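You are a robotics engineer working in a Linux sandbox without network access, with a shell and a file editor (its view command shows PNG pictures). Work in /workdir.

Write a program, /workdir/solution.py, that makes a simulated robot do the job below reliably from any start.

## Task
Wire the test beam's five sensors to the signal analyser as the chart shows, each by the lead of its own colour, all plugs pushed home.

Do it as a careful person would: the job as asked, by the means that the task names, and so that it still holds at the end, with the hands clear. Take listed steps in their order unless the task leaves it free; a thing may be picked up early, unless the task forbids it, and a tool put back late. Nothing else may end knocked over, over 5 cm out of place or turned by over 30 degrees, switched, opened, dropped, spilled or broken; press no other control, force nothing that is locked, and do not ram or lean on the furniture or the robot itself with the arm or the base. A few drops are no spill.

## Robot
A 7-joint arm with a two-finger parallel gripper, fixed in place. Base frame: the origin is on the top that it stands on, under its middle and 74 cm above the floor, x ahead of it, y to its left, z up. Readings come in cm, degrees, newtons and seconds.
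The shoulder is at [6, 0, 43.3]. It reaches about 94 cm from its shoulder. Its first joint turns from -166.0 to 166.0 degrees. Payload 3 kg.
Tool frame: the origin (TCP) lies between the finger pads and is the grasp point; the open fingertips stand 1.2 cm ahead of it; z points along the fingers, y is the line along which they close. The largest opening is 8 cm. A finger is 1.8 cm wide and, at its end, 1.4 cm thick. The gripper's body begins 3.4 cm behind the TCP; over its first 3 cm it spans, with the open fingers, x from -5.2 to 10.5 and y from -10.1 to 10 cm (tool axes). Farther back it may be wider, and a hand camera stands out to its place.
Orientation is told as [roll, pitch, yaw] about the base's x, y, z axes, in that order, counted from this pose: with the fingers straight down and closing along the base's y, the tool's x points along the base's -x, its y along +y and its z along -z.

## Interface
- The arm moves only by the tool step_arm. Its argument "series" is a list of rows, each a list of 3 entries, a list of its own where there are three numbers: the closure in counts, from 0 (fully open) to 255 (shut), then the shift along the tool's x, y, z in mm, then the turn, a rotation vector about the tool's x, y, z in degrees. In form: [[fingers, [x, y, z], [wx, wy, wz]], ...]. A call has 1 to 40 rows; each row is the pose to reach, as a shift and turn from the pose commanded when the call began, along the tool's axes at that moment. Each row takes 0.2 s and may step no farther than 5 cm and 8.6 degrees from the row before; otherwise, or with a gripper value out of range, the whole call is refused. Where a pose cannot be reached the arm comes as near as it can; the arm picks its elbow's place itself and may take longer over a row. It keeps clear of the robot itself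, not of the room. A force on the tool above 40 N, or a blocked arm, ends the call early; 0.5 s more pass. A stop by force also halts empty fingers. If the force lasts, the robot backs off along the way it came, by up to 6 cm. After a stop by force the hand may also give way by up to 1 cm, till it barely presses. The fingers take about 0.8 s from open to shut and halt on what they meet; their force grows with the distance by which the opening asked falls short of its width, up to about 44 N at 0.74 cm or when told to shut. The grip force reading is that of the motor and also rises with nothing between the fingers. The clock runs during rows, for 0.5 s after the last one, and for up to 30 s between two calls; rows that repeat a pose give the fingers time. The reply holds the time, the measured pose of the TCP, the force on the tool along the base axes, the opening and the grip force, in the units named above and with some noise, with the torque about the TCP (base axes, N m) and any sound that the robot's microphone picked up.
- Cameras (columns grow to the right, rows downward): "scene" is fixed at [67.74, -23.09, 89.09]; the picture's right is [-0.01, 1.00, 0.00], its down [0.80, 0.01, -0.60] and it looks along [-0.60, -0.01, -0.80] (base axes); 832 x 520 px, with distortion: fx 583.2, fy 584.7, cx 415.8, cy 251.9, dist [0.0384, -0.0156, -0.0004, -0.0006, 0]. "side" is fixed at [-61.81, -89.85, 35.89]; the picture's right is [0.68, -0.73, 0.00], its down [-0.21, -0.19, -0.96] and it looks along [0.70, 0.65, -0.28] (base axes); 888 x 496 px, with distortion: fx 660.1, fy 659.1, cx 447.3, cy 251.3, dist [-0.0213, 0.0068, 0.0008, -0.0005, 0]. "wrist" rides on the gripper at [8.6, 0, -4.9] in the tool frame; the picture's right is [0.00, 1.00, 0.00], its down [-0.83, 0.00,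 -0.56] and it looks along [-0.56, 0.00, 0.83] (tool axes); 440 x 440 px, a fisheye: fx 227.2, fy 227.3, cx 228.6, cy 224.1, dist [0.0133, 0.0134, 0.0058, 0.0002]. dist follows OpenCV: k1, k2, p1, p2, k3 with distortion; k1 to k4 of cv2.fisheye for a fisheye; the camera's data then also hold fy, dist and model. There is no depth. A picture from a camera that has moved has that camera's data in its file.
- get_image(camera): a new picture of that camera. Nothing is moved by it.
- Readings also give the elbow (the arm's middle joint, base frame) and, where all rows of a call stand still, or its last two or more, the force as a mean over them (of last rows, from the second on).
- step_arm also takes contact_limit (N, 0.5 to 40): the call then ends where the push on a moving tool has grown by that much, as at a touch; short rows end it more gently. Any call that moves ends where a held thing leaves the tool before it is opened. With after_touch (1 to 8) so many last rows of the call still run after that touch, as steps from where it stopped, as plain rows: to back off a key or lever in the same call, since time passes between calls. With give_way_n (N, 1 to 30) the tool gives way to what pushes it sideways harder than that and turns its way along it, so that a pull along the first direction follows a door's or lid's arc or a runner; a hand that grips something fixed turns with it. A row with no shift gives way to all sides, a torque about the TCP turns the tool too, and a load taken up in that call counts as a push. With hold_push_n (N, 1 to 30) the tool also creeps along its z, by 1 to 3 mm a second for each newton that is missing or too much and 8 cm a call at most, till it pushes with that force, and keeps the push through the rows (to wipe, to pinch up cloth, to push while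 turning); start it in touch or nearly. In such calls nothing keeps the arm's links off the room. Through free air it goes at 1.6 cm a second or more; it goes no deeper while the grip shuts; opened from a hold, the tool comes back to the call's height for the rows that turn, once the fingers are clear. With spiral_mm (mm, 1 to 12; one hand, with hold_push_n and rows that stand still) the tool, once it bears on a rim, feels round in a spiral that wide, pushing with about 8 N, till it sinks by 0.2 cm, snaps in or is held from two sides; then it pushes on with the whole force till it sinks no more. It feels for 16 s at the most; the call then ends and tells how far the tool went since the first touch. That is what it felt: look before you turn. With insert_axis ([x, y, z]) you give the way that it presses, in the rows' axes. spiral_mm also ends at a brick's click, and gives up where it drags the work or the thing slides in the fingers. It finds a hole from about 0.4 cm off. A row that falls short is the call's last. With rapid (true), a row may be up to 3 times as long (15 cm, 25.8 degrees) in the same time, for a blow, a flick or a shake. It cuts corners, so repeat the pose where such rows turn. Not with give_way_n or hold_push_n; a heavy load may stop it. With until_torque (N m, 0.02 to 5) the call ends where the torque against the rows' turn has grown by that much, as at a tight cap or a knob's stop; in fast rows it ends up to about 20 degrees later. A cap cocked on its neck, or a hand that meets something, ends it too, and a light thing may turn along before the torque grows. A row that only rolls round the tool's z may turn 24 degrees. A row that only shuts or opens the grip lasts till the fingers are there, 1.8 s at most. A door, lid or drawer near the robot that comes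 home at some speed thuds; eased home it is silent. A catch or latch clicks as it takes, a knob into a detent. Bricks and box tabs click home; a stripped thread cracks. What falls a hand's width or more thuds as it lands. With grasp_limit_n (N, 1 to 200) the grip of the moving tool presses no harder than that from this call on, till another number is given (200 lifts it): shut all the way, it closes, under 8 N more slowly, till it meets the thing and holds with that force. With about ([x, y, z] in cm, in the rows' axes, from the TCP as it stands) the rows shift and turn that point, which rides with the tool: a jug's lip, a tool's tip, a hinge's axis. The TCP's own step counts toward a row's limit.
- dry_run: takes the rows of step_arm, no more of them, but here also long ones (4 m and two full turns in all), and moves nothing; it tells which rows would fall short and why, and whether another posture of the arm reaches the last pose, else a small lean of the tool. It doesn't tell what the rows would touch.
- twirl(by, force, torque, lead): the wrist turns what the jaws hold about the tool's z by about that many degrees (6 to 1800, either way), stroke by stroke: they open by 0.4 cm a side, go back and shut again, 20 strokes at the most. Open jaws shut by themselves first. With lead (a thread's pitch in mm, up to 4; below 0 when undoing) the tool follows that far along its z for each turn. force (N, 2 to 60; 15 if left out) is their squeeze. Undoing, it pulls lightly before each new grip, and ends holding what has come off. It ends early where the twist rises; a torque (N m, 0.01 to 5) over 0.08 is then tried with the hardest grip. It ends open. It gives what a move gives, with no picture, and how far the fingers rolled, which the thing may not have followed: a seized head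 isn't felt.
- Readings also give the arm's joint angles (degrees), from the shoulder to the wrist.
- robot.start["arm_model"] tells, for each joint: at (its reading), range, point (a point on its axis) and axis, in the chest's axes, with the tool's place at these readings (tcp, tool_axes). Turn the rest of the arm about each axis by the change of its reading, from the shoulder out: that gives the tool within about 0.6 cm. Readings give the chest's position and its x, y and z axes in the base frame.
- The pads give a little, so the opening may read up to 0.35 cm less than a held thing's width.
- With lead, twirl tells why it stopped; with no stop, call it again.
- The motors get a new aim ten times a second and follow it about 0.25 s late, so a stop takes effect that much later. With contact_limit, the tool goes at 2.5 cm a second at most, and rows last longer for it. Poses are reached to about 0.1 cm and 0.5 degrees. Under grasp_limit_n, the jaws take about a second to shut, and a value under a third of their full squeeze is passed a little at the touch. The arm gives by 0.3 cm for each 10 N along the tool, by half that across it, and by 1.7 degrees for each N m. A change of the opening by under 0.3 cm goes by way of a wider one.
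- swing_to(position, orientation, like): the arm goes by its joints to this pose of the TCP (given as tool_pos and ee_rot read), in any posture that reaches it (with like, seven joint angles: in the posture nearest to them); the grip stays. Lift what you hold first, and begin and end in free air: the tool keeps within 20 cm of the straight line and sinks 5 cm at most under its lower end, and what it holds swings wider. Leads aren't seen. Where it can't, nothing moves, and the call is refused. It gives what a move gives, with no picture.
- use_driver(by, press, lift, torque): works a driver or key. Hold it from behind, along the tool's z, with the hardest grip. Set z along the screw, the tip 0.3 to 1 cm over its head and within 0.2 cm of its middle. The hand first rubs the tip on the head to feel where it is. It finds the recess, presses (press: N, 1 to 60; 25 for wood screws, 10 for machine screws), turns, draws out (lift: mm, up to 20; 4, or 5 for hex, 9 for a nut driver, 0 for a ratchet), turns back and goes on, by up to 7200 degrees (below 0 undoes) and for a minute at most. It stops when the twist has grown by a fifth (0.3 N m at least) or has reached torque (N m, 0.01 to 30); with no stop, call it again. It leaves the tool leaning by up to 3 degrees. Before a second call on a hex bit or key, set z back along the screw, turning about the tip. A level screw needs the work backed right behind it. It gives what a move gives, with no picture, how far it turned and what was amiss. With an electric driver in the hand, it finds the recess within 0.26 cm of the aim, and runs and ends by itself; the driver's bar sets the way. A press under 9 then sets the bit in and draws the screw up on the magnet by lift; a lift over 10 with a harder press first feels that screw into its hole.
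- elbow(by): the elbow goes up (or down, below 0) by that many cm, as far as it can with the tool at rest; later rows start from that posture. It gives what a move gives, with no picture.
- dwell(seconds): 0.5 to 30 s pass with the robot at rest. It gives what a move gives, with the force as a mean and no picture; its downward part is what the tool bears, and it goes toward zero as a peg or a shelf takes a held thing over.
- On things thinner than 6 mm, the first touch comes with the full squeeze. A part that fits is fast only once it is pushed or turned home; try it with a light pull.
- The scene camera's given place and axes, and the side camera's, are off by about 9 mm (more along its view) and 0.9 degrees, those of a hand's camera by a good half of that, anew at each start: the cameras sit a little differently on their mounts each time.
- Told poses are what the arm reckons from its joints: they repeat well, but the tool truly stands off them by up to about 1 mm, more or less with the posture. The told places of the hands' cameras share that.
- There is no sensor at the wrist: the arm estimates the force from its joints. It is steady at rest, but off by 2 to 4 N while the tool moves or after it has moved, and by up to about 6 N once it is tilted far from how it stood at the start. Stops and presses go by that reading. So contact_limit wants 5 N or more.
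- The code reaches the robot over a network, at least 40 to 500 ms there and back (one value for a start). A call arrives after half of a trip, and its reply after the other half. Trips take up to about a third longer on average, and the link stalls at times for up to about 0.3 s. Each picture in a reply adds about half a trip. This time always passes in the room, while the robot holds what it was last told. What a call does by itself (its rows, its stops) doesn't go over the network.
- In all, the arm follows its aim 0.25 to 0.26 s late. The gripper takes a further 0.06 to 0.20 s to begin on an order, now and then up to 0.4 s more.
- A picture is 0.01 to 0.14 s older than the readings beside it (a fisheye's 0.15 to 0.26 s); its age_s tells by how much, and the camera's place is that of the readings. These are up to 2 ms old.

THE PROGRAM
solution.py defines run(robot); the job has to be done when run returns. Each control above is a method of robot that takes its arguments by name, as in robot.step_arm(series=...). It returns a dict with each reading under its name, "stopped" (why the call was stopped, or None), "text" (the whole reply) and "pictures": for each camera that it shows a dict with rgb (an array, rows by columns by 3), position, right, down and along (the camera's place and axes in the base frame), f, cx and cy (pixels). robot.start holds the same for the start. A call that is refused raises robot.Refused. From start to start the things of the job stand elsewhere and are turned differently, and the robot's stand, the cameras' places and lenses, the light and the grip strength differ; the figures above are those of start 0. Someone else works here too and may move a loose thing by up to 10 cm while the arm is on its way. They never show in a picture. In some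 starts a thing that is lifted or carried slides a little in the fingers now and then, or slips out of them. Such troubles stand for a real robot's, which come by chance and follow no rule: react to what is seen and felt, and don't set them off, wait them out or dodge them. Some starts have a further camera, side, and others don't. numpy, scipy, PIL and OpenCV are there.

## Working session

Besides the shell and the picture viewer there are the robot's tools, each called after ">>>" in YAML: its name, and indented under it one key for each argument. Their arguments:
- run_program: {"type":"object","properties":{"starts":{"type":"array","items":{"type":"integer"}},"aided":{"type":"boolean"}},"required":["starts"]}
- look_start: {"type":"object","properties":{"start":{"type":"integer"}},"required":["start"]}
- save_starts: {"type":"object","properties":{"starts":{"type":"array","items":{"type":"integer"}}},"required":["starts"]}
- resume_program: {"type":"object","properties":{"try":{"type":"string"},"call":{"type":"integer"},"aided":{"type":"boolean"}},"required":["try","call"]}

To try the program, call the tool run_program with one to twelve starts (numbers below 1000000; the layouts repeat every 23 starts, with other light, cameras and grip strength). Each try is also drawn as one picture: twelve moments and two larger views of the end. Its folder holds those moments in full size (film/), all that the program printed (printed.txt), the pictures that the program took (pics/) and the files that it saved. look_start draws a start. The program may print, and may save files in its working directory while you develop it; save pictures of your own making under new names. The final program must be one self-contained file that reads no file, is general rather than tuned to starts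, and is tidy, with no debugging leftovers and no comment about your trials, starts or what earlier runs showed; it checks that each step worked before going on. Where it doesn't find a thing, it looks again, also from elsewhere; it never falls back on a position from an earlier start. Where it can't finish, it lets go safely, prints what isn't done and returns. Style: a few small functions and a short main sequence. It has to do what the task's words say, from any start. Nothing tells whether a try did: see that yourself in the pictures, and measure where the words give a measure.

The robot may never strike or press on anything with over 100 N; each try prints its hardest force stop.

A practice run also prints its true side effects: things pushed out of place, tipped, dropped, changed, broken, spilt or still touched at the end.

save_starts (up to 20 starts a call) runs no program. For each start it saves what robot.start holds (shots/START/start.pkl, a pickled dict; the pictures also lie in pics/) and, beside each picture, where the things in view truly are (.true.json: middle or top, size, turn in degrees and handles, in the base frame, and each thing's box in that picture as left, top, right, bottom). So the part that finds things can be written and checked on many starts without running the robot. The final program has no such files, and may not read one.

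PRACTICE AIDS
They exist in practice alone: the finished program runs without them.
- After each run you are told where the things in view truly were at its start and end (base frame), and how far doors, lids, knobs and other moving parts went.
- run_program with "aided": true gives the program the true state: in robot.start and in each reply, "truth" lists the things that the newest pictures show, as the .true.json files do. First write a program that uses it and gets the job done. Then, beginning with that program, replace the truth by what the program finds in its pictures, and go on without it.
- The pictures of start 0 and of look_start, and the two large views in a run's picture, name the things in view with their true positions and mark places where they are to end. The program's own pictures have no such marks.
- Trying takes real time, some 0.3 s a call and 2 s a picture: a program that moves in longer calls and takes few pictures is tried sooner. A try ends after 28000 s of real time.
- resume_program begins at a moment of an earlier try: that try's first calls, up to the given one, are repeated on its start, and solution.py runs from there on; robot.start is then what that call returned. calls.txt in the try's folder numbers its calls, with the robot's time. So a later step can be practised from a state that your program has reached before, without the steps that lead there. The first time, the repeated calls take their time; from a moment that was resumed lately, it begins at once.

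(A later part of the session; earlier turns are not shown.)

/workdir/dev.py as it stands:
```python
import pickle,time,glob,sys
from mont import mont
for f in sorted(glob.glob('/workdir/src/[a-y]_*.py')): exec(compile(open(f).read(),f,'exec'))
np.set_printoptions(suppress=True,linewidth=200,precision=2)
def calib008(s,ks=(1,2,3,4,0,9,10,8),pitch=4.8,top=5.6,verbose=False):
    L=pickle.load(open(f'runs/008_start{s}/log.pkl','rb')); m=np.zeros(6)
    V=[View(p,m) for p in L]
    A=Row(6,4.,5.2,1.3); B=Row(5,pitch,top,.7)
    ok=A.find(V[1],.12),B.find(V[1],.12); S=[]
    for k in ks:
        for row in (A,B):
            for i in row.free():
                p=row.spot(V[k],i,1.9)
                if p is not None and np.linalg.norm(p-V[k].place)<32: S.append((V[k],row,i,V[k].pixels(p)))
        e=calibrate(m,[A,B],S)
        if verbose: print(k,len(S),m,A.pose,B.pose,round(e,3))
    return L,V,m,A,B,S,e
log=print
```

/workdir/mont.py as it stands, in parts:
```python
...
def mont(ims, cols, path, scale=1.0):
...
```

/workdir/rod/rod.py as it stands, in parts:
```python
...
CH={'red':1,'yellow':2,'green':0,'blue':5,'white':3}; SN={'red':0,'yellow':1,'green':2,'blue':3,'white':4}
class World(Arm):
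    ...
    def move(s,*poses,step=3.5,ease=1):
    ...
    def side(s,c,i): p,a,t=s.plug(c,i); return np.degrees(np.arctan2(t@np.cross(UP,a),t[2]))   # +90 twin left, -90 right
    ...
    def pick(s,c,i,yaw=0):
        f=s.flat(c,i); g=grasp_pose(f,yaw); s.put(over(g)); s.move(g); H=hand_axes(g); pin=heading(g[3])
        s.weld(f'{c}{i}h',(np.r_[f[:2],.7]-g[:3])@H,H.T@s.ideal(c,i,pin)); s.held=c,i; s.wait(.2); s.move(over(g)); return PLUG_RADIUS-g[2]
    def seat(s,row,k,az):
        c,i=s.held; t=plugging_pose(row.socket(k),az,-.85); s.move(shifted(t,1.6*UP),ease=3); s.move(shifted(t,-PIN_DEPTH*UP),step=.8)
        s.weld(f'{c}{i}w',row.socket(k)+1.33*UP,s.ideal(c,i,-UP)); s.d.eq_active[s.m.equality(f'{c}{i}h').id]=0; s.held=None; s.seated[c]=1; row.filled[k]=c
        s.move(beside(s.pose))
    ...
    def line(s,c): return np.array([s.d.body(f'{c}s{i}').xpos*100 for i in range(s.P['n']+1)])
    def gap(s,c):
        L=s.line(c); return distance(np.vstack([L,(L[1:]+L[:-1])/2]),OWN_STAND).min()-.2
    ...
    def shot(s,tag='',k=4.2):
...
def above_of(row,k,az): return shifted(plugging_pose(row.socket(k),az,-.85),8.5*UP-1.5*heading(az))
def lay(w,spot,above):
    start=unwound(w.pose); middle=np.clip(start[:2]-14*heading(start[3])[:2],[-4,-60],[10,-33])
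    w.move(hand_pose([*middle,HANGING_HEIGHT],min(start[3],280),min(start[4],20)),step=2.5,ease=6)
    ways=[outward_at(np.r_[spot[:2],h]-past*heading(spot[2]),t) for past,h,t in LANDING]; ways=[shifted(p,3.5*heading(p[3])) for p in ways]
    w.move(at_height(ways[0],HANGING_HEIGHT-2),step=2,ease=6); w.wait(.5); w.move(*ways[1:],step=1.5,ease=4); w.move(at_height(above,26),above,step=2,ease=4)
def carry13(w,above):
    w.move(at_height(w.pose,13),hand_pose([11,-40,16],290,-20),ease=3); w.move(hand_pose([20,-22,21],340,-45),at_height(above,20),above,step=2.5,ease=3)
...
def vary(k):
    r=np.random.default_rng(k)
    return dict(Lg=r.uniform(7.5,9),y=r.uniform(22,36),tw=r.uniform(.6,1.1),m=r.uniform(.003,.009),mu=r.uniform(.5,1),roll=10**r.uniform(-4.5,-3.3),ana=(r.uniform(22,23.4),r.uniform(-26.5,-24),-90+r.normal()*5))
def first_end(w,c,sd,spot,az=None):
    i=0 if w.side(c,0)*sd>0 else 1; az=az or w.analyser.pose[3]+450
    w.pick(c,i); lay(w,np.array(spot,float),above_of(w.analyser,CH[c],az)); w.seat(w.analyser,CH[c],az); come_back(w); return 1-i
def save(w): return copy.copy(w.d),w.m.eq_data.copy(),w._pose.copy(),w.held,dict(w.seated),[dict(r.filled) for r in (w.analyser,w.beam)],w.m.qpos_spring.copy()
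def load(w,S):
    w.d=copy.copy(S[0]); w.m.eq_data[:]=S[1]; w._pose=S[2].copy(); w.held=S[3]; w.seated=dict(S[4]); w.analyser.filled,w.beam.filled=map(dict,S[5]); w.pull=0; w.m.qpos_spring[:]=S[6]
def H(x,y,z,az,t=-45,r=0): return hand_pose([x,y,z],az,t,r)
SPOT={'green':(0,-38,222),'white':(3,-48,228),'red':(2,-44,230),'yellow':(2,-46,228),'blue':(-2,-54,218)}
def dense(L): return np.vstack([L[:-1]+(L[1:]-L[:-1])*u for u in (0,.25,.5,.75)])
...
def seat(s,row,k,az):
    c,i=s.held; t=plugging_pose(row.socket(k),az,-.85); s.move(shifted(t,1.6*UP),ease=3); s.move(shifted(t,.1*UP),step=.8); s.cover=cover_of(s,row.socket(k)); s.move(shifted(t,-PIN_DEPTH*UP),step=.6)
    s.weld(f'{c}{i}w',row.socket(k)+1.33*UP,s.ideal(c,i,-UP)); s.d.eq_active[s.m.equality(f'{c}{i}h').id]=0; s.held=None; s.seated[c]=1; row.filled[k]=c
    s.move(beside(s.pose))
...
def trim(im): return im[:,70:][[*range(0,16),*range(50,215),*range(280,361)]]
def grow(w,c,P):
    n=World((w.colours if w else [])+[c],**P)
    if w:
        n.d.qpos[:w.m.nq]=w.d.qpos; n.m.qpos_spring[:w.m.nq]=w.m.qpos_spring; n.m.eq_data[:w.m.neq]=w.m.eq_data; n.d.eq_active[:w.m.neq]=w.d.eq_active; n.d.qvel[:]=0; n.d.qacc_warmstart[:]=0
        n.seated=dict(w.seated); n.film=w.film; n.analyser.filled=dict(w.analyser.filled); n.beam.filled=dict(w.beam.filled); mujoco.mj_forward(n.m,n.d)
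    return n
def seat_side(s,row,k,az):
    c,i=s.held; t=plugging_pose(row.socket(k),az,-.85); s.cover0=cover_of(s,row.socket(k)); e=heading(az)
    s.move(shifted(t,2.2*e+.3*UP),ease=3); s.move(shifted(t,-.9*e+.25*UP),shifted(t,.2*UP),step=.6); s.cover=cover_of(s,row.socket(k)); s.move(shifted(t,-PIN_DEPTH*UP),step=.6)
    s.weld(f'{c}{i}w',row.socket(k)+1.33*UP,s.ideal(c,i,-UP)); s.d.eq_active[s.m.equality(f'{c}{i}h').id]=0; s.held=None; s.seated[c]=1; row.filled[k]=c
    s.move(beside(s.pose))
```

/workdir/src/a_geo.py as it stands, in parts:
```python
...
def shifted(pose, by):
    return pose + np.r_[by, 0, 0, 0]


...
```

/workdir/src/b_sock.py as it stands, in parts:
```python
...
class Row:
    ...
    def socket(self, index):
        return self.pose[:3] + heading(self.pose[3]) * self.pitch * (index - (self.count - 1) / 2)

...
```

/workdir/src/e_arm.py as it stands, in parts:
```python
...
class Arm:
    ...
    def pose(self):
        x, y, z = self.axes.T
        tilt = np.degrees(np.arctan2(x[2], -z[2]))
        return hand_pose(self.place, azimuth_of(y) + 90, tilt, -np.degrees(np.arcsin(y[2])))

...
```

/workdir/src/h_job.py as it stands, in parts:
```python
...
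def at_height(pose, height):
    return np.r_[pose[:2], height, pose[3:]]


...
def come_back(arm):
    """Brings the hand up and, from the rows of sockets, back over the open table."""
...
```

View /workdir/v/a.png

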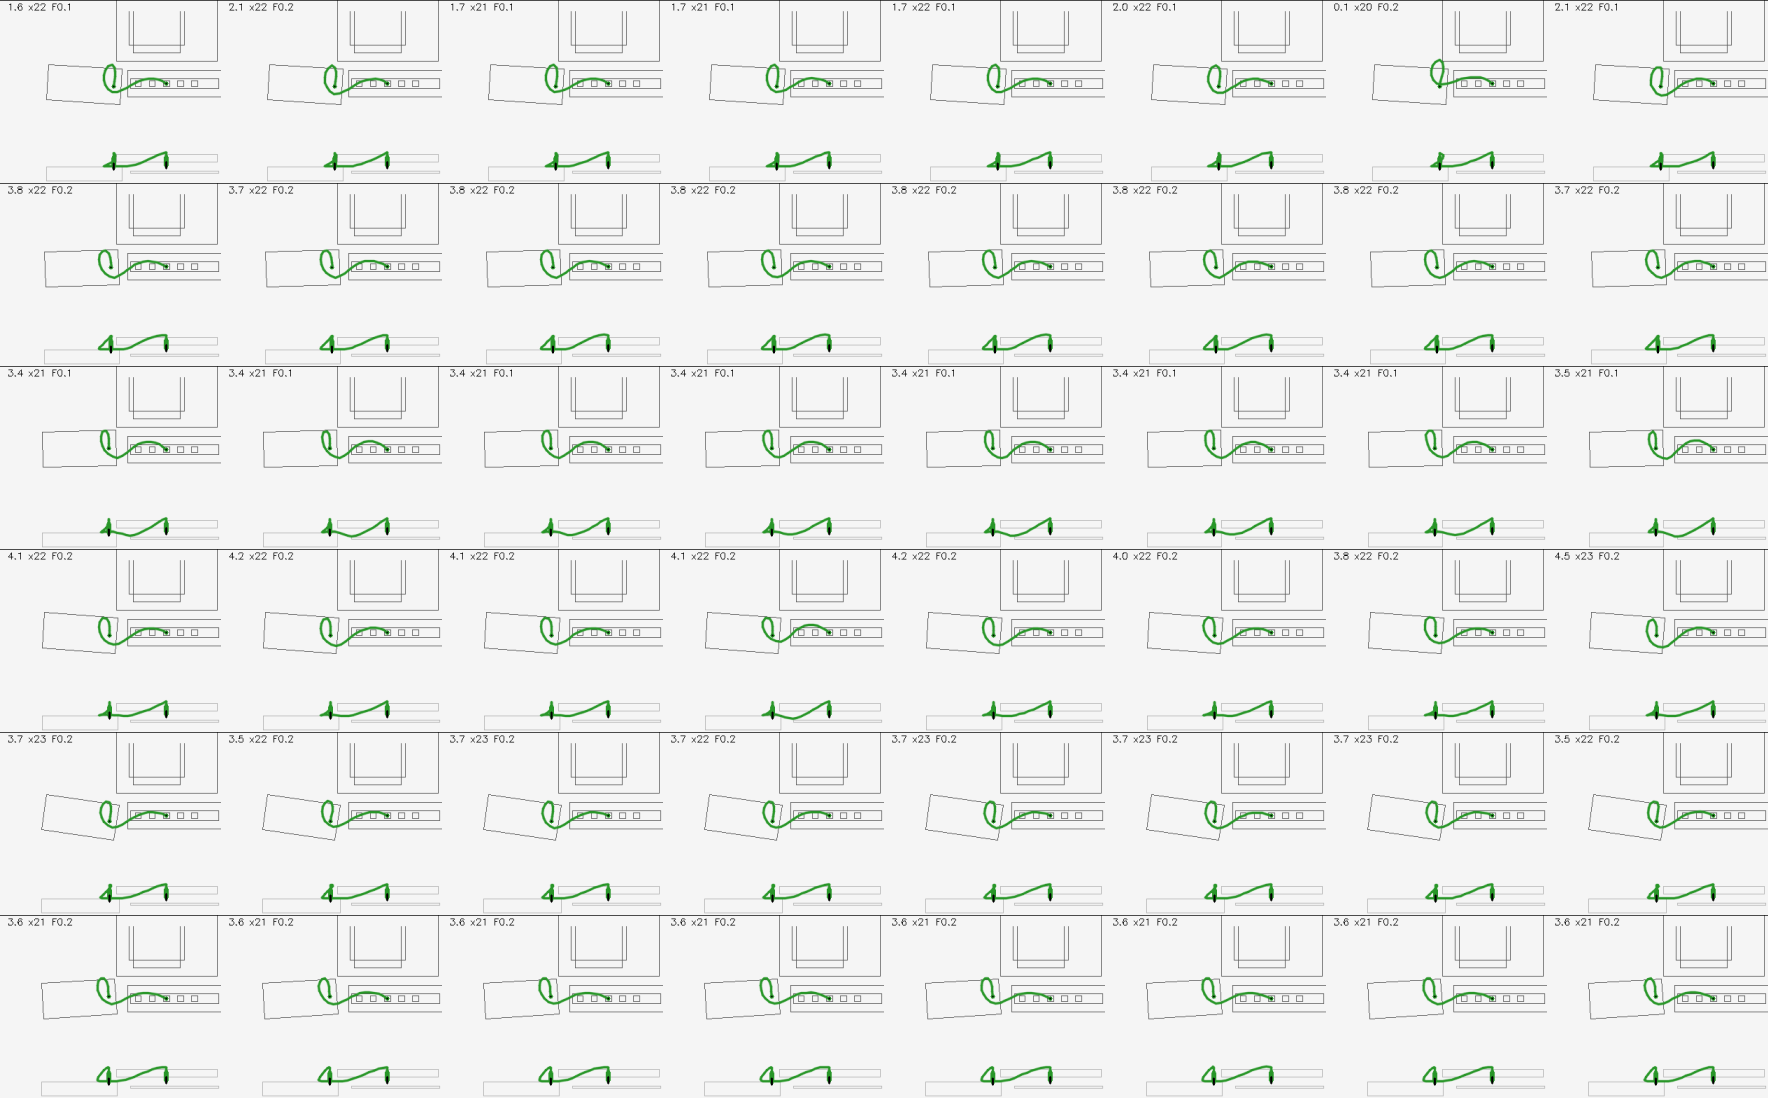

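```bash
cd /workdir/rod && cat > c10.py <<'E'
from rod import *
def path(A,ab,snug=0,S=18,E=9,z=18,a=(245,255,290),t=(20,10,-25),N=9,E3=7):
    P=[H(A[0]-11,A[1]-S-4,z-2,240,25),H(A[0]+E-2,A[1]-S,z,a[0],t[0]),H(A[0]+E,A[1]-4,z,a[1],t[1]),H(A[0]+E3,A[1]+N,z,a[2],t[2])]
    if A[1]+snug>ab[1]+1: P+=[H(ab[0]+3,A[1]+snug,ab[2],ab[3]-10)]
    return P+[ab]
def one(a):
    k,snug=a; w=None; o=f'{a}'; P=vary(k)
    for c in ['green','red','yellow','white','blue']:
        w=grow(w,c,P); i=0 if w.side(c,0)<0 else 1; az=w.analyser.pose[3]+450
        w.pick(c,i); lay(w,np.array(SPOT[c],float),above_of(w.analyser,CH[c],az)); seat_side(w,w.analyser,CH[c],az); come_back(w); o+=f' | {c[0]} {w.cover0:.1f}>{w.cover:.1f}'
        w.pick(c,1-i); ab=above_of(w.beam,SN[c],360); w.pull=0
        if c=='blue': carry13(w,ab)
        else: w.move(at_height(w.pose,11),*path(w.analyser.socket(CH[c]),ab,snug),step=2.5,ease=3)
        o+=f' F{w.pull:.1f}'; seat_side(w,w.beam,SN[c],360); come_back(w); o+=f' {w.cover0:.1f}>{w.cover:.1f}'; w.shot(f'{a}')
    return o+' gaps '+' '.join(f'{w.gap(c):.1f}' for c in w.colours),w.film
def margin(k):
    c='red'; w=World([c],**vary(k)); j=first_end(w,c,-1,SPOT[c]); w.pick(c,j); ab=above_of(w.beam,SN[c],360); A=w.analyser.socket(1); w.move(at_height(w.pose,11),*path(A,ab),step=2.5,ease=3); o=f'{k}'
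    for d in range(8): w.pull=0; w.move(shifted(ab,[0,d,0]),step=.3); o+=f' {ab[1]+d-A[1]:.0f}:{w.pull:.1f}'
    return o
if __name__=='__main__':
    p=Pool(2); print('\n'.join(p.map(margin,range(4))))
    R=p.map(one,[(k,s) for s in (0,29) for k in range(3)],1)
    for o,_ in R: print(o)
    mont([trim(f) for _,F in R for f in F],5,'/workdir/v/a.png',1)
E
time python c10.py
```

```text
Still running in the background as job /tmp/bash_jobs.1000/ff465bd56f20 (pid 5265).
```

View /workdir/v/a.png

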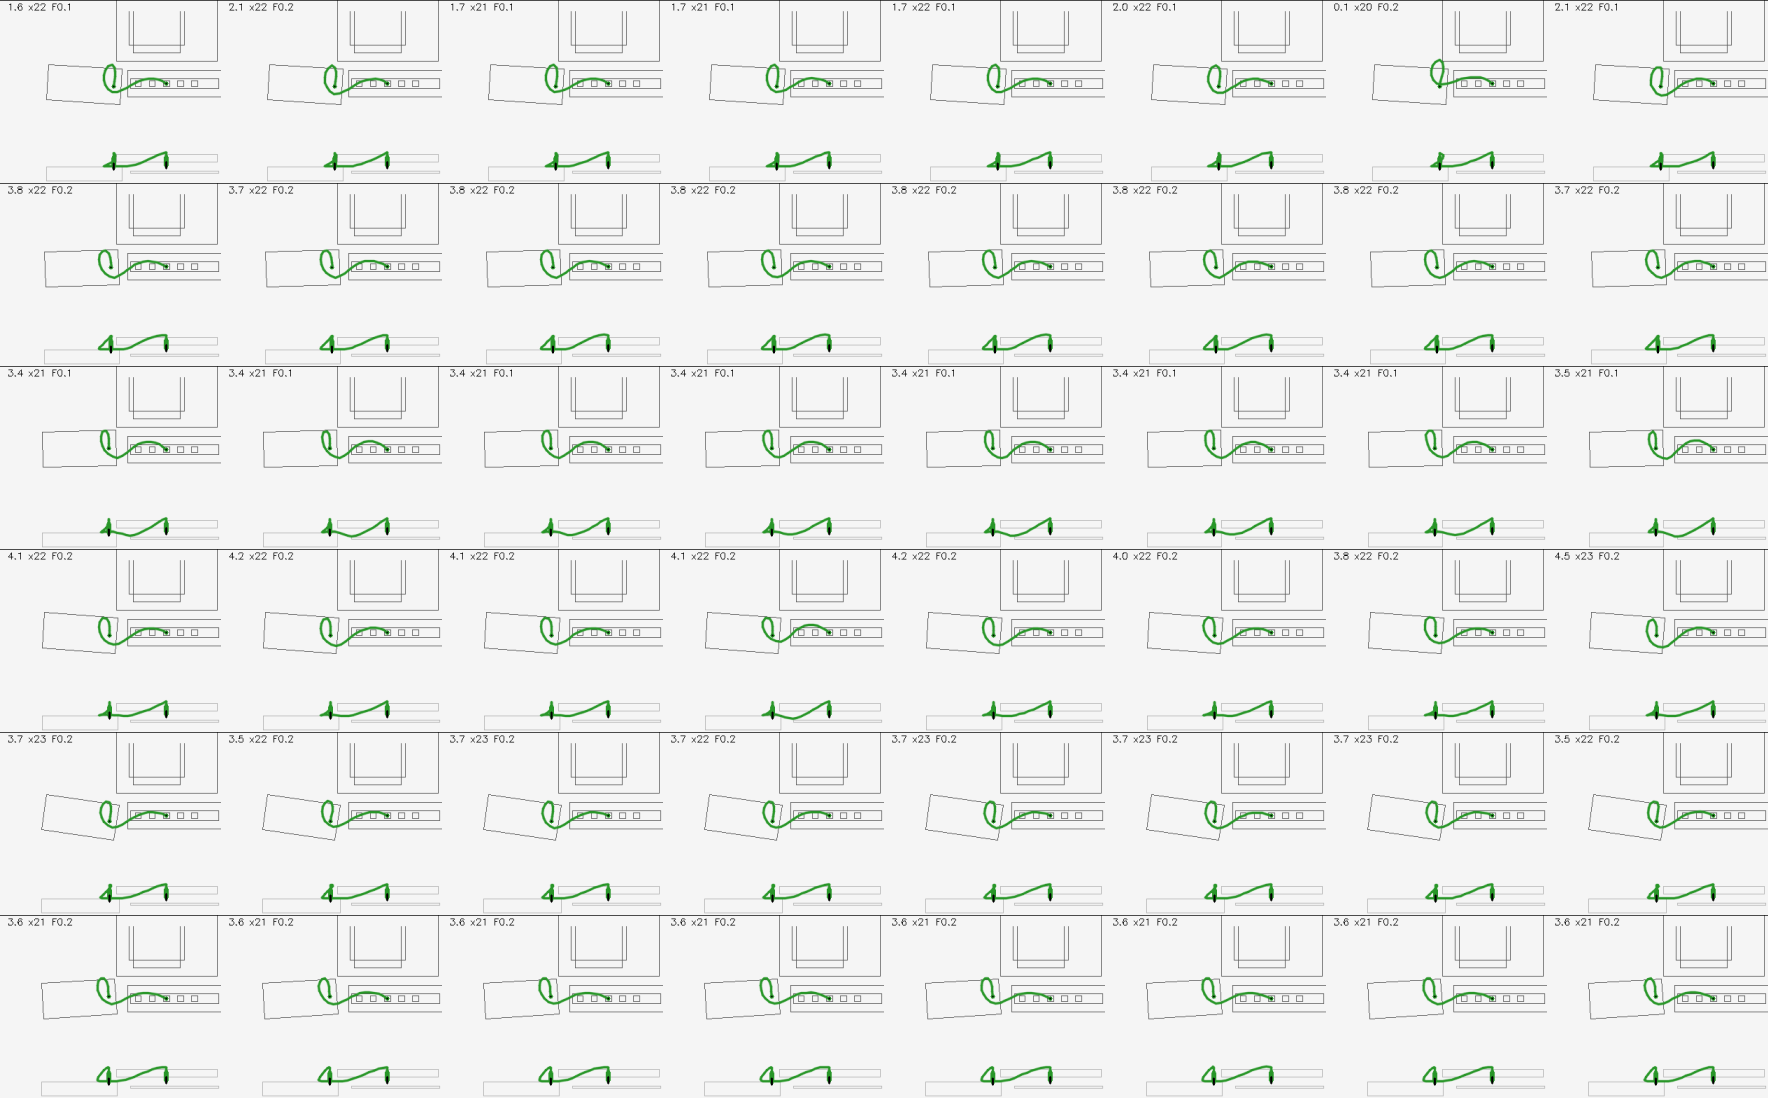

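```bash
cd /workdir && cat > mv.py <<'E'
import re,sys,numpy as np
from scipy.spatial.transform import Rotation as R
f,a,b=sys.argv[1],int(sys.argv[2]),int(sys.argv[3])
for l in open(f'runs/{f}/moves.txt'):
    n=int(l.split()[0])
    if a<=n<=b and 'dwell' not in l:
        g=re.findall(r'\[([-\d., ]+)\]',re.sub(r'\{.*?\}','',l)); p,e,F,q=[eval('['+x+']') for x in g[:4]]
        x,y,z=(R.from_euler('xyz',e,degrees=True).as_matrix()@np.diag([-1,1,-1])).T
        t=re.search(r' ([\d.]+) \[',re.sub(r'\{.*?\}','',l)).group(1); tail=l[l.index(g[3])+len(g[3])+1:].strip()[:60]
        print(n,t,'%.1f %.1f %.1f'%tuple(p),'az%.0f t%.0f'%((np.degrees(np.arctan2(y[1],y[0]))+90)%360,np.degrees(np.arctan2(x[2],-z[2]))),' '.join(map(str,q)),tail)
E
python mv.py 013_start12 170 224; cat /tmp/bash_jobs.1000/ff465bd56f20/stdout
```

```text
171 389.4 14.1 -41.0 22.0 az180 t20 -122 8 46 147 -41 40 -41 
172 390.4 14.1 -41.0 22.0 az180 t20 -122 8 46 147 -41 40 -41 
175 397.0 -4.9 -22.5 7.0 az93 t45 -134 34 21 146 -38 53 11 
178 400.5 -5.1 -19.6 3.3 az88 t45 -134 40 15 146 -40 47 15 
179 404.9 -5.2 -19.6 1.5 az88 t45 -134 44 14 144 -42 46 17 stopped in row 19: the force on the tool changed by as much 
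180 406.2 -5.2 -19.6 1.5 az88 t45 -134 44 14 144 -42 46 17 
181 407.8 -5.2 -19.6 1.6 az88 t45 -134 44 14 144 -42 46 17 
182 409.3 -5.3 -23.0 7.0 az88 t45 -136 35 21 144 -34 53 12 
183 415.2 -0.1 -37.1 52.0 az88 t20 -135 -24 31 124 7 96 -16 
184 423.2 0.9 -55.3 50.0 az290 t-45 -102 33 20 64 -23 129 -198 
185 428.5 13.2 -38.3 37.0 az308 t-45 -98 5 27 123 -15 97 -194 
186 433.6 22.0 -19.5 16.9 az11 t-45 -80 12 44 158 -46 60 -184 
190 437.6 23.6 -19.2 10.0 az11 t-45 -74 31 36 150 -60 62 -171 
191 438.9 23.4 -19.2 9.7 az11 t-45 -74 32 35 150 -60 62 -172 
192 443.8 23.6 -19.1 7.2 az11 t-45 -72 37 32 148 -63 61 -168 stopped in row 21: the force on the tool changed by as much 
193 445.3 23.6 -19.1 7.2 az11 t-45 -72 37 32 148 -63 61 -168 
194 446.8 26.2 -18.6 11.7 az11 t-45 -72 29 38 148 -54 64 -174 
195 451.7 14.0 -41.1 25.9 az309 t-45 -100 21 29 121 -22 86 -187 
197 457.3 14.0 -41.0 22.1 az180 t20 -94 6 19 148 -36 38 -44 
198 458.3 14.0 -41.0 22.1 az180 t20 -94 6 19 148 -36 38 -44 
201 464.9 3.8 -49.9 8.9 az251 t45 -107 35 14 134 -153 36 -18 
202 468.4 4.2 -48.0 3.2 az251 t45 -107 43 14 132 -157 43 -16 
203 471.3 4.1 -48.0 1.9 az251 t45 -107 45 14 131 -157 44 -15 
204 472.8 4.2 -47.9 6.0 az251 t45 -108 38 15 135 -155 41 -16 
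205 474.7 4.6 -48.2 7.0 az251 t45 -107 37 15 136 -155 40 -16 
208 478.2 3.6 -51.3 3.4 az252 t45 -107 45 13 127 -158 39 -17 
209 482.9 3.6 -51.2 1.5 az252 t45 -107 48 14 125 -159 41 -17 stopped in row 20: the force on the tool changed by as much 
210 484.3 3.6 -51.2 1.5 az252 t45 -107 48 14 125 -159 41 -17 
211 486.0 3.6 -51.2 1.6 az252 t45 -107 48 14 126 -159 41 -17 
212 487.5 4.6 -48.0 6.9 az253 t45 -107 36 14 136 -156 39 -16 
213 492.3 11.0 -40.0 16.0 az290 t-20 -132 26 46 140 -33 48 -167 
214 498.8 21.9 12.8 17.4 az20 t-45 -90 -11 126 160 21 60 -185 
218 502.8 23.2 13.2 10.4 az20 t-45 -99 -32 141 152 39 57 -200 
219 504.1 23.2 13.3 10.1 az20 t-45 -99 -32 141 152 40 57 -200 
220 508.6 23.3 13.3 7.9 az20 t-45 -102 -37 144 150 43 56 -202 stopped in row 19: the force on the tool changed by as much 
221 510.1 23.1 13.3 7.9 az20 t-45 -101 -37 145 150 43 56 -202 
222 511.6 25.7 14.3 12.4 az20 t-45 -98 -30 136 149 35 62 -197 
223 517.5 14.2 -41.1 25.8 az309 t-45 -130 37 62 119 -37 96 -173 
```

```bash
cat /tmp/bash_jobs.1000/ff465bd56f20/stdout
```

```text
0 32:0.2 33:0.1 34:0.1 35:0.2 36:0.2 37:0.2 38:0.2 39:0.3
1 32:0.2 33:0.2 34:0.2 35:0.2 36:0.2 37:0.2 38:0.2 39:0.2
2 33:0.1 34:0.1 35:0.2 36:0.2 37:0.2 38:0.3 39:0.4 40:0.6
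3 33:0.2 34:0.2 35:0.2 36:0.4 37:0.2 38:0.2 39:0.3 40:0.4
(0, 0) | g 7.9>9.0 F0.1 9.0>7.2 | r 1.6>1.7 F0.3 9.0>9.0 | y 2.9>2.9 F0.4 5.5>5.5 | w 3.0>3.0 F0.2 0.6>0.7 | b 6.1>6.1 F0.1 0.3>0.4 gaps 0.8 5.8 5.3 4.8 2.9
(1, 0) | g 8.6>9.0 F0.2 9.0>9.0 | r 0.5>0.7 F0.3 9.0>9.0 | y 3.0>3.0 F0.3 7.2>6.7 | w 3.1>3.1 F0.2 1.4>1.5 | b 5.6>5.6 F0.2 1.1>1.2 gaps 2.3 6.9 5.3 6.1 1.3
(2, 0) | g 7.3>9.0 F0.1 9.0>6.3 | r 1.7>1.6 F0.3 9.0>9.0 | y 3.2>3.2 F0.3 2.6>2.6 | w 3.0>3.0 F0.2 0.8>1.0 | b 5.7>5.7 F0.1 1.4>1.5 gaps 3.2 5.8 5.9 5.7 2.4
(0, 29) | g 7.9>9.0 F0.2 5.9>6.5 | r 1.4>1.4 F0.3 9.0>9.0 | y 2.8>2.8 F0.4 7.3>7.3 | w 3.0>3.0 F0.2 0.1>0.6 | b 5.2>5.2 F0.1 1.3>1.3 gaps 4.6 5.5 5.3 6.9 3.3
(1, 29) | g 8.6>9.0 F0.3 7.3>7.9 | r 0.4>0.4 F0.3 9.0>9.0 | y 3.1>3.1 F0.3 6.7>6.7 | w 3.1>3.1 F0.3 0.6>0.4 | b 4.8>4.8 F0.2 1.2>1.2 gaps 5.2 6.9 5.4 6.7 1.7
(2, 29) | g 7.3>9.0 F0.2 6.2>6.7 | r 1.1>1.1 F0.3 9.0>9.0 | y 3.1>3.1 F0.3 2.5>2.5 | w 3.0>3.0 F0.2 0.2>0.5 | b 5.4>5.4 F0.1 0.9>0.9 gaps 4.9 5.8 6.3 6.5 2.6
```

View /workdir/v/a.png

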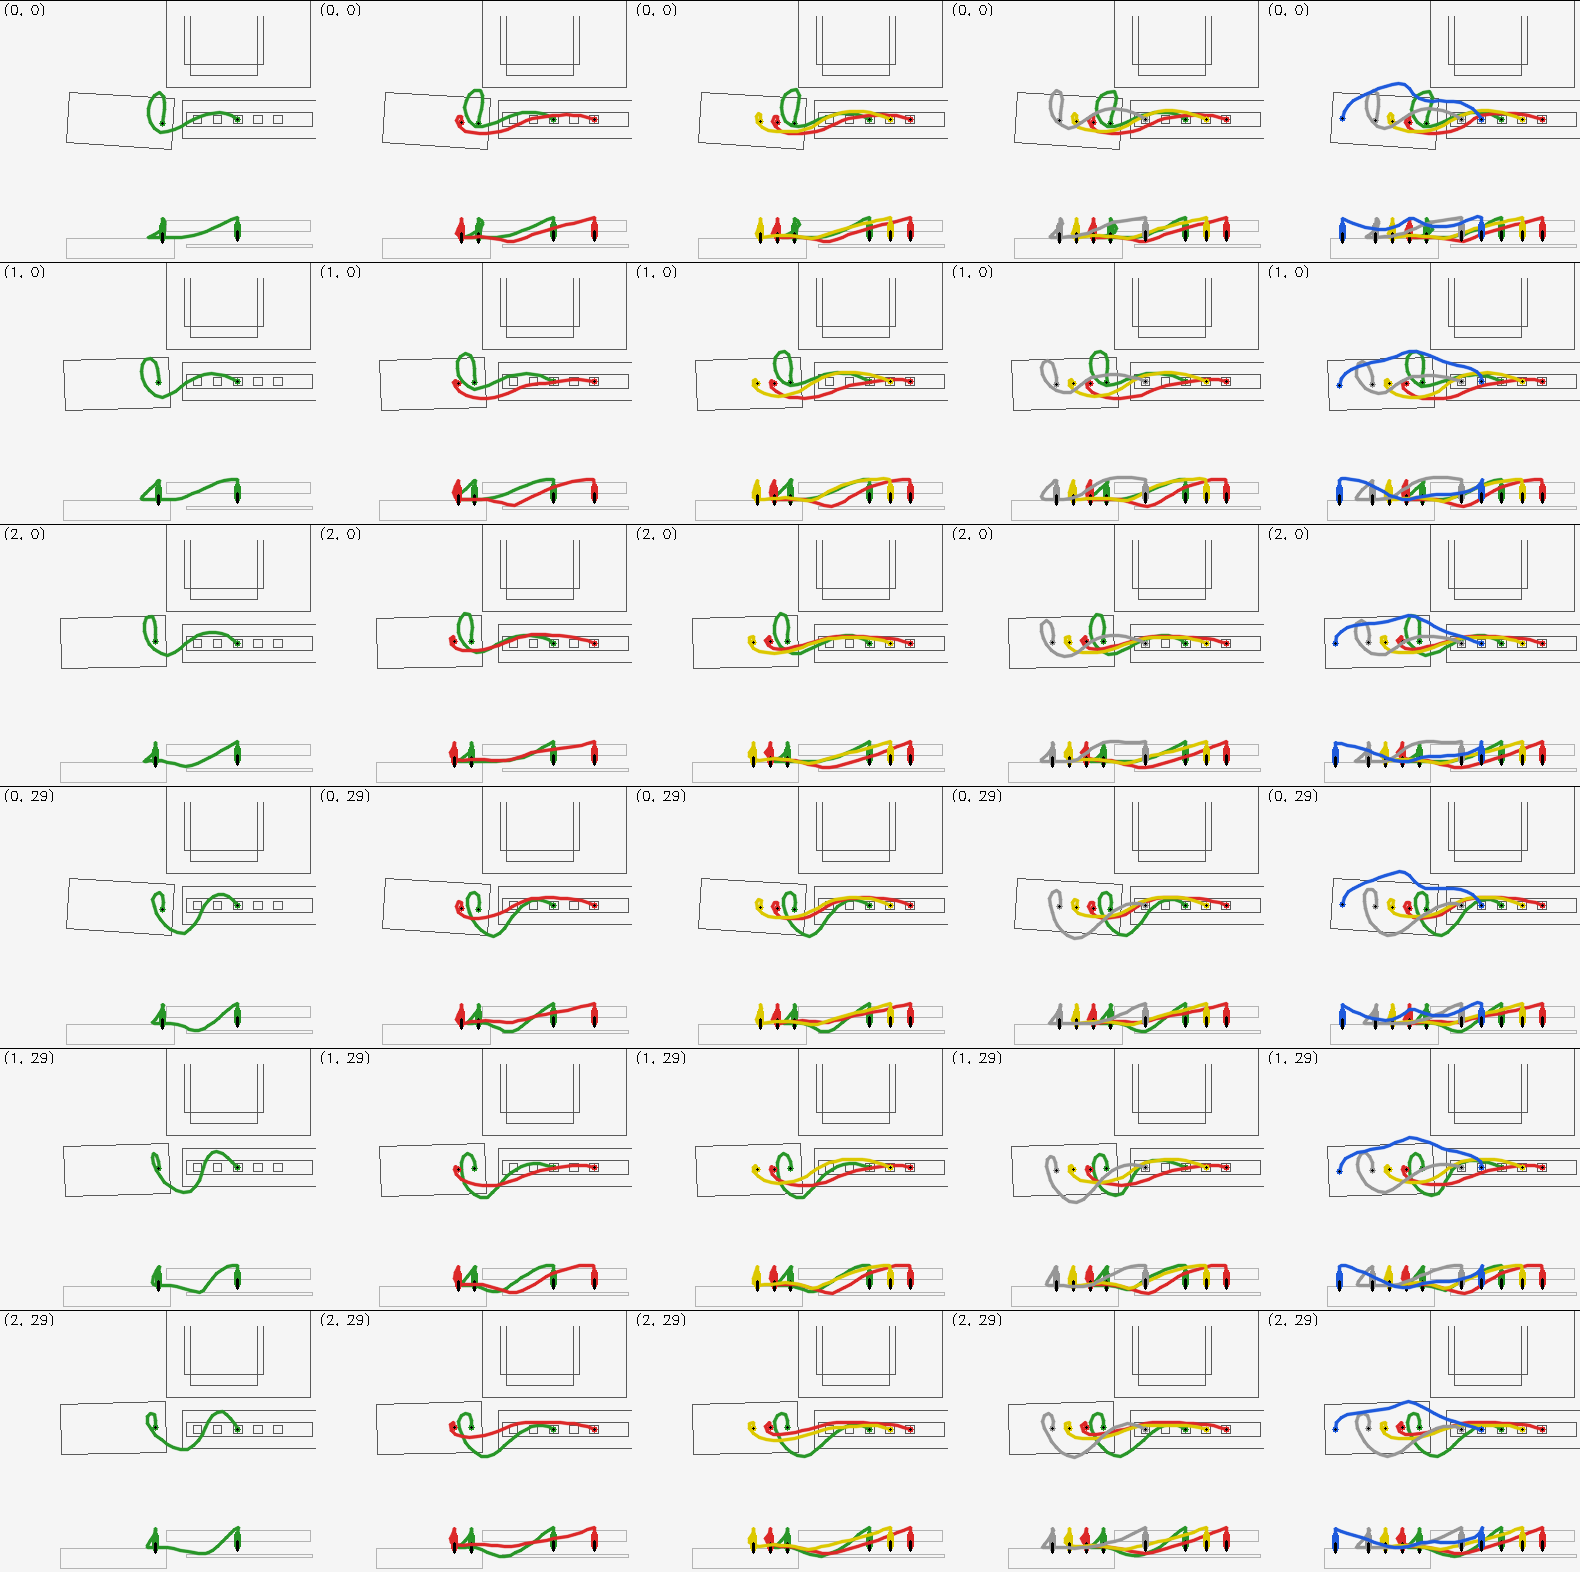

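```bash
cd /workdir/rod && cat >> rod.py <<'E'
def coil(A,ab,snug=0,side=3,S=18,E=9,z=18,a=(245,255,290),t=(20,10,-25),N=9,E3=7,back=None):
    P=[H(A[0]-11,A[1]-S-4,z-2,240,25),H(A[0]+E-2,A[1]-S,z,a[0],t[0]),H(A[0]+E,A[1]-4,z,a[1],t[1]),H(A[0]+E3,A[1]+N,z,a[2],t[2])]
    if A[1]+snug>ab[1]+1: P+=[H(ab[0]+side,A[1]+snug,ab[2],min(ab[3],350))]
    if back is not None: P+=[shifted(ab,back)]
    return P+[ab]
def near(w,c,p):
    P=dense(dense(w.line(c))); P=P[(P[:,2]>p[2]-.1)&(P[:,2]<p[2]+1.4)]; return np.linalg.norm(P[:,:2]-p[:2],axis=1).min(initial=9)
E
cat > c11.py <<'E'
from rod import *
V=[(360,dict()),(325,dict()),(400,dict()),(360,dict(back=[-6,-4,0])),(325,dict(back=[-6,-4,0])),(325,dict(snug=25,side=-5,back=[-6,0,0])),(325,dict(snug=35,side=-5,back=[-6,0,0])),(400,dict(snug=35,side=5,back=[6,0,0])),(400,dict(snug=25,side=5,back=[6,0,0]))]
def one(a):
    az,k=a; c='green'; w=World([c],**vary(k)); j=first_end(w,c,-1,SPOT[c],az); w.pick(c,j); S=save(w); R=[]
    for b,v in V:
        load(w,S); w.move(at_height(w.pose,11),*coil(w.analyser.socket(CH[c]),above_of(w.beam,SN[c],b),**v),step=3,ease=3); w.seat(w.beam,SN[c],b); come_back(w)
        R.append([w.gap(c),near(w,c,w.analyser.socket(1)),near(w,c,w.beam.socket(4)),near(w,c,w.beam.socket(3))]); w.shot(str(np.round(R[-1],1)))
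    return R,w.film
if __name__=='__main__':
    J=[(az,k) for az in (360,328) for k in range(4)]
    R=Pool(2).map(one,J,1); A=np.array([r for r,_ in R]).reshape(2,4,len(V),4)
    for i in 0,1:
        for n,v in enumerate(V): print(J[4*i][0],v,'gap',A[i,:,n,0].round(1),'CH2',A[i,:,n,1].round(1),'w',A[i,:,n,2].round(1),'b',A[i,:,n,3].min().round(1))
    mont([trim(f)[:,60:260] for _,F in R[1::2] for f in F],len(V),'/workdir/v/a.png',1)
E
time python c11.py
```

```text
360 (360, {}) gap [2.  3.7 3.3 4.6] CH2 [1.2 0.7 2.1 0.8] w [0.7 1.2 2.7 0.4] b 2.9
360 (325, {}) gap [2.4 3.6 3.3 5. ] CH2 [1.1 1.9 2.4 1. ] w [0.3 2.  4.1 1.1] b 1.3
360 (400, {}) gap [2.1 3.6 3.2 4.5] CH2 [0.7 0.2 1.4 1.4] w [0.2 2.5 0.4 1.7] b 3.2
360 (360, {'back': [-6, -4, 0]}) gap [2.2 3.6 3.3 4.5] CH2 [0.9 0.6 2.1 0.8] w [0.1 0.9 2.8 0.1] b 2.4
360 (325, {'back': [-6, -4, 0]}) gap [2.5 3.6 3.3 4.6] CH2 [1.8 1.8 2.4 1. ] w [4.6 2.1 4.5 0.1] b 1.1
360 (325, {'snug': 25, 'side': -5, 'back': [-6, 0, 0]}) gap [3.8 4.4 2.8 4.2] CH2 [1.5 1.  2.  0.9] w [3.7 0.1 7.5 3.3] b 3.1
360 (325, {'snug': 35, 'side': -5, 'back': [-6, 0, 0]}) gap [0.8 0.6 1.7 2.3] CH2 [2.7 2.9 4.  6.3] w [5.1 5.3 7.9 7.3] b 5.3
360 (400, {'snug': 35, 'side': 5, 'back': [6, 0, 0]}) gap [7.2 7.1 6.3 7.3] CH2 [1.4 1.9 1.7 1.7] w [3.6 2.5 3.7 4.1] b 0.5
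360 (400, {'snug': 25, 'side': 5, 'back': [6, 0, 0]}) gap [4.3 4.6 4.3 5.4] CH2 [1.  0.4 1.1 1.2] w [2.1 1.5 1.4 2.8] b 0.5
328 (360, {}) gap [0.6 1.4 1.3 2.1] CH2 [3.5 2.  2.8 2.2] w [1.3 1.  1.8 0.2] b 2.7
328 (325, {}) gap [1.1 1.4 1.1 3. ] CH2 [9.  2.4 2.7 2.1] w [2.2 1.3 0.7 0.9] b 1.3
328 (400, {}) gap [1.3 1.1 0.8 2.2] CH2 [1.8 1.8 2.4 2.1] w [0.1 1.6 0.4 0.4] b 3.3
328 (360, {'back': [-6, -4, 0]}) gap [0.9 0.  0.9 2.2] CH2 [6.6 3.2 2.8 2.1] w [2.4 2.1 1.5 0.2] b 2.3
328 (325, {'back': [-6, -4, 0]}) gap [ 0.  -0.   2.   3.7] CH2 [9.  9.  3.  2.9] w [7.  8.1 4.5 6.2] b 1.0
328 (325, {'snug': 25, 'side': -5, 'back': [-6, 0, 0]}) gap [0.2 3.5 0.  4.6] CH2 [9.  2.3 9.  2.6] w [7.1 0.8 9.  4.5] b 1.5
328 (325, {'snug': 35, 'side': -5, 'back': [-6, 0, 0]}) gap [5.9 0.7 0.4 1.6] CH2 [9.  2.6 8.6 6.1] w [1.5 5.  8.6 7.5] b 2.8
328 (400, {'snug': 35, 'side': 5, 'back': [6, 0, 0]}) gap [6.7 6.8 4.3 7.2] CH2 [1.  2.  1.9 5.1] w [3.4 2.3 3.3 3.6] b 0.6
328 (400, {'snug': 25, 'side': 5, 'back': [6, 0, 0]}) gap [3.6 3.5 3.4 4.6] CH2 [2.5 1.9 2.2 2.3] w [2.1 1.4 1.7 2.8] b 0.4
real	2m21.016s
user	4m29.418s
sys	0m0.256s
```

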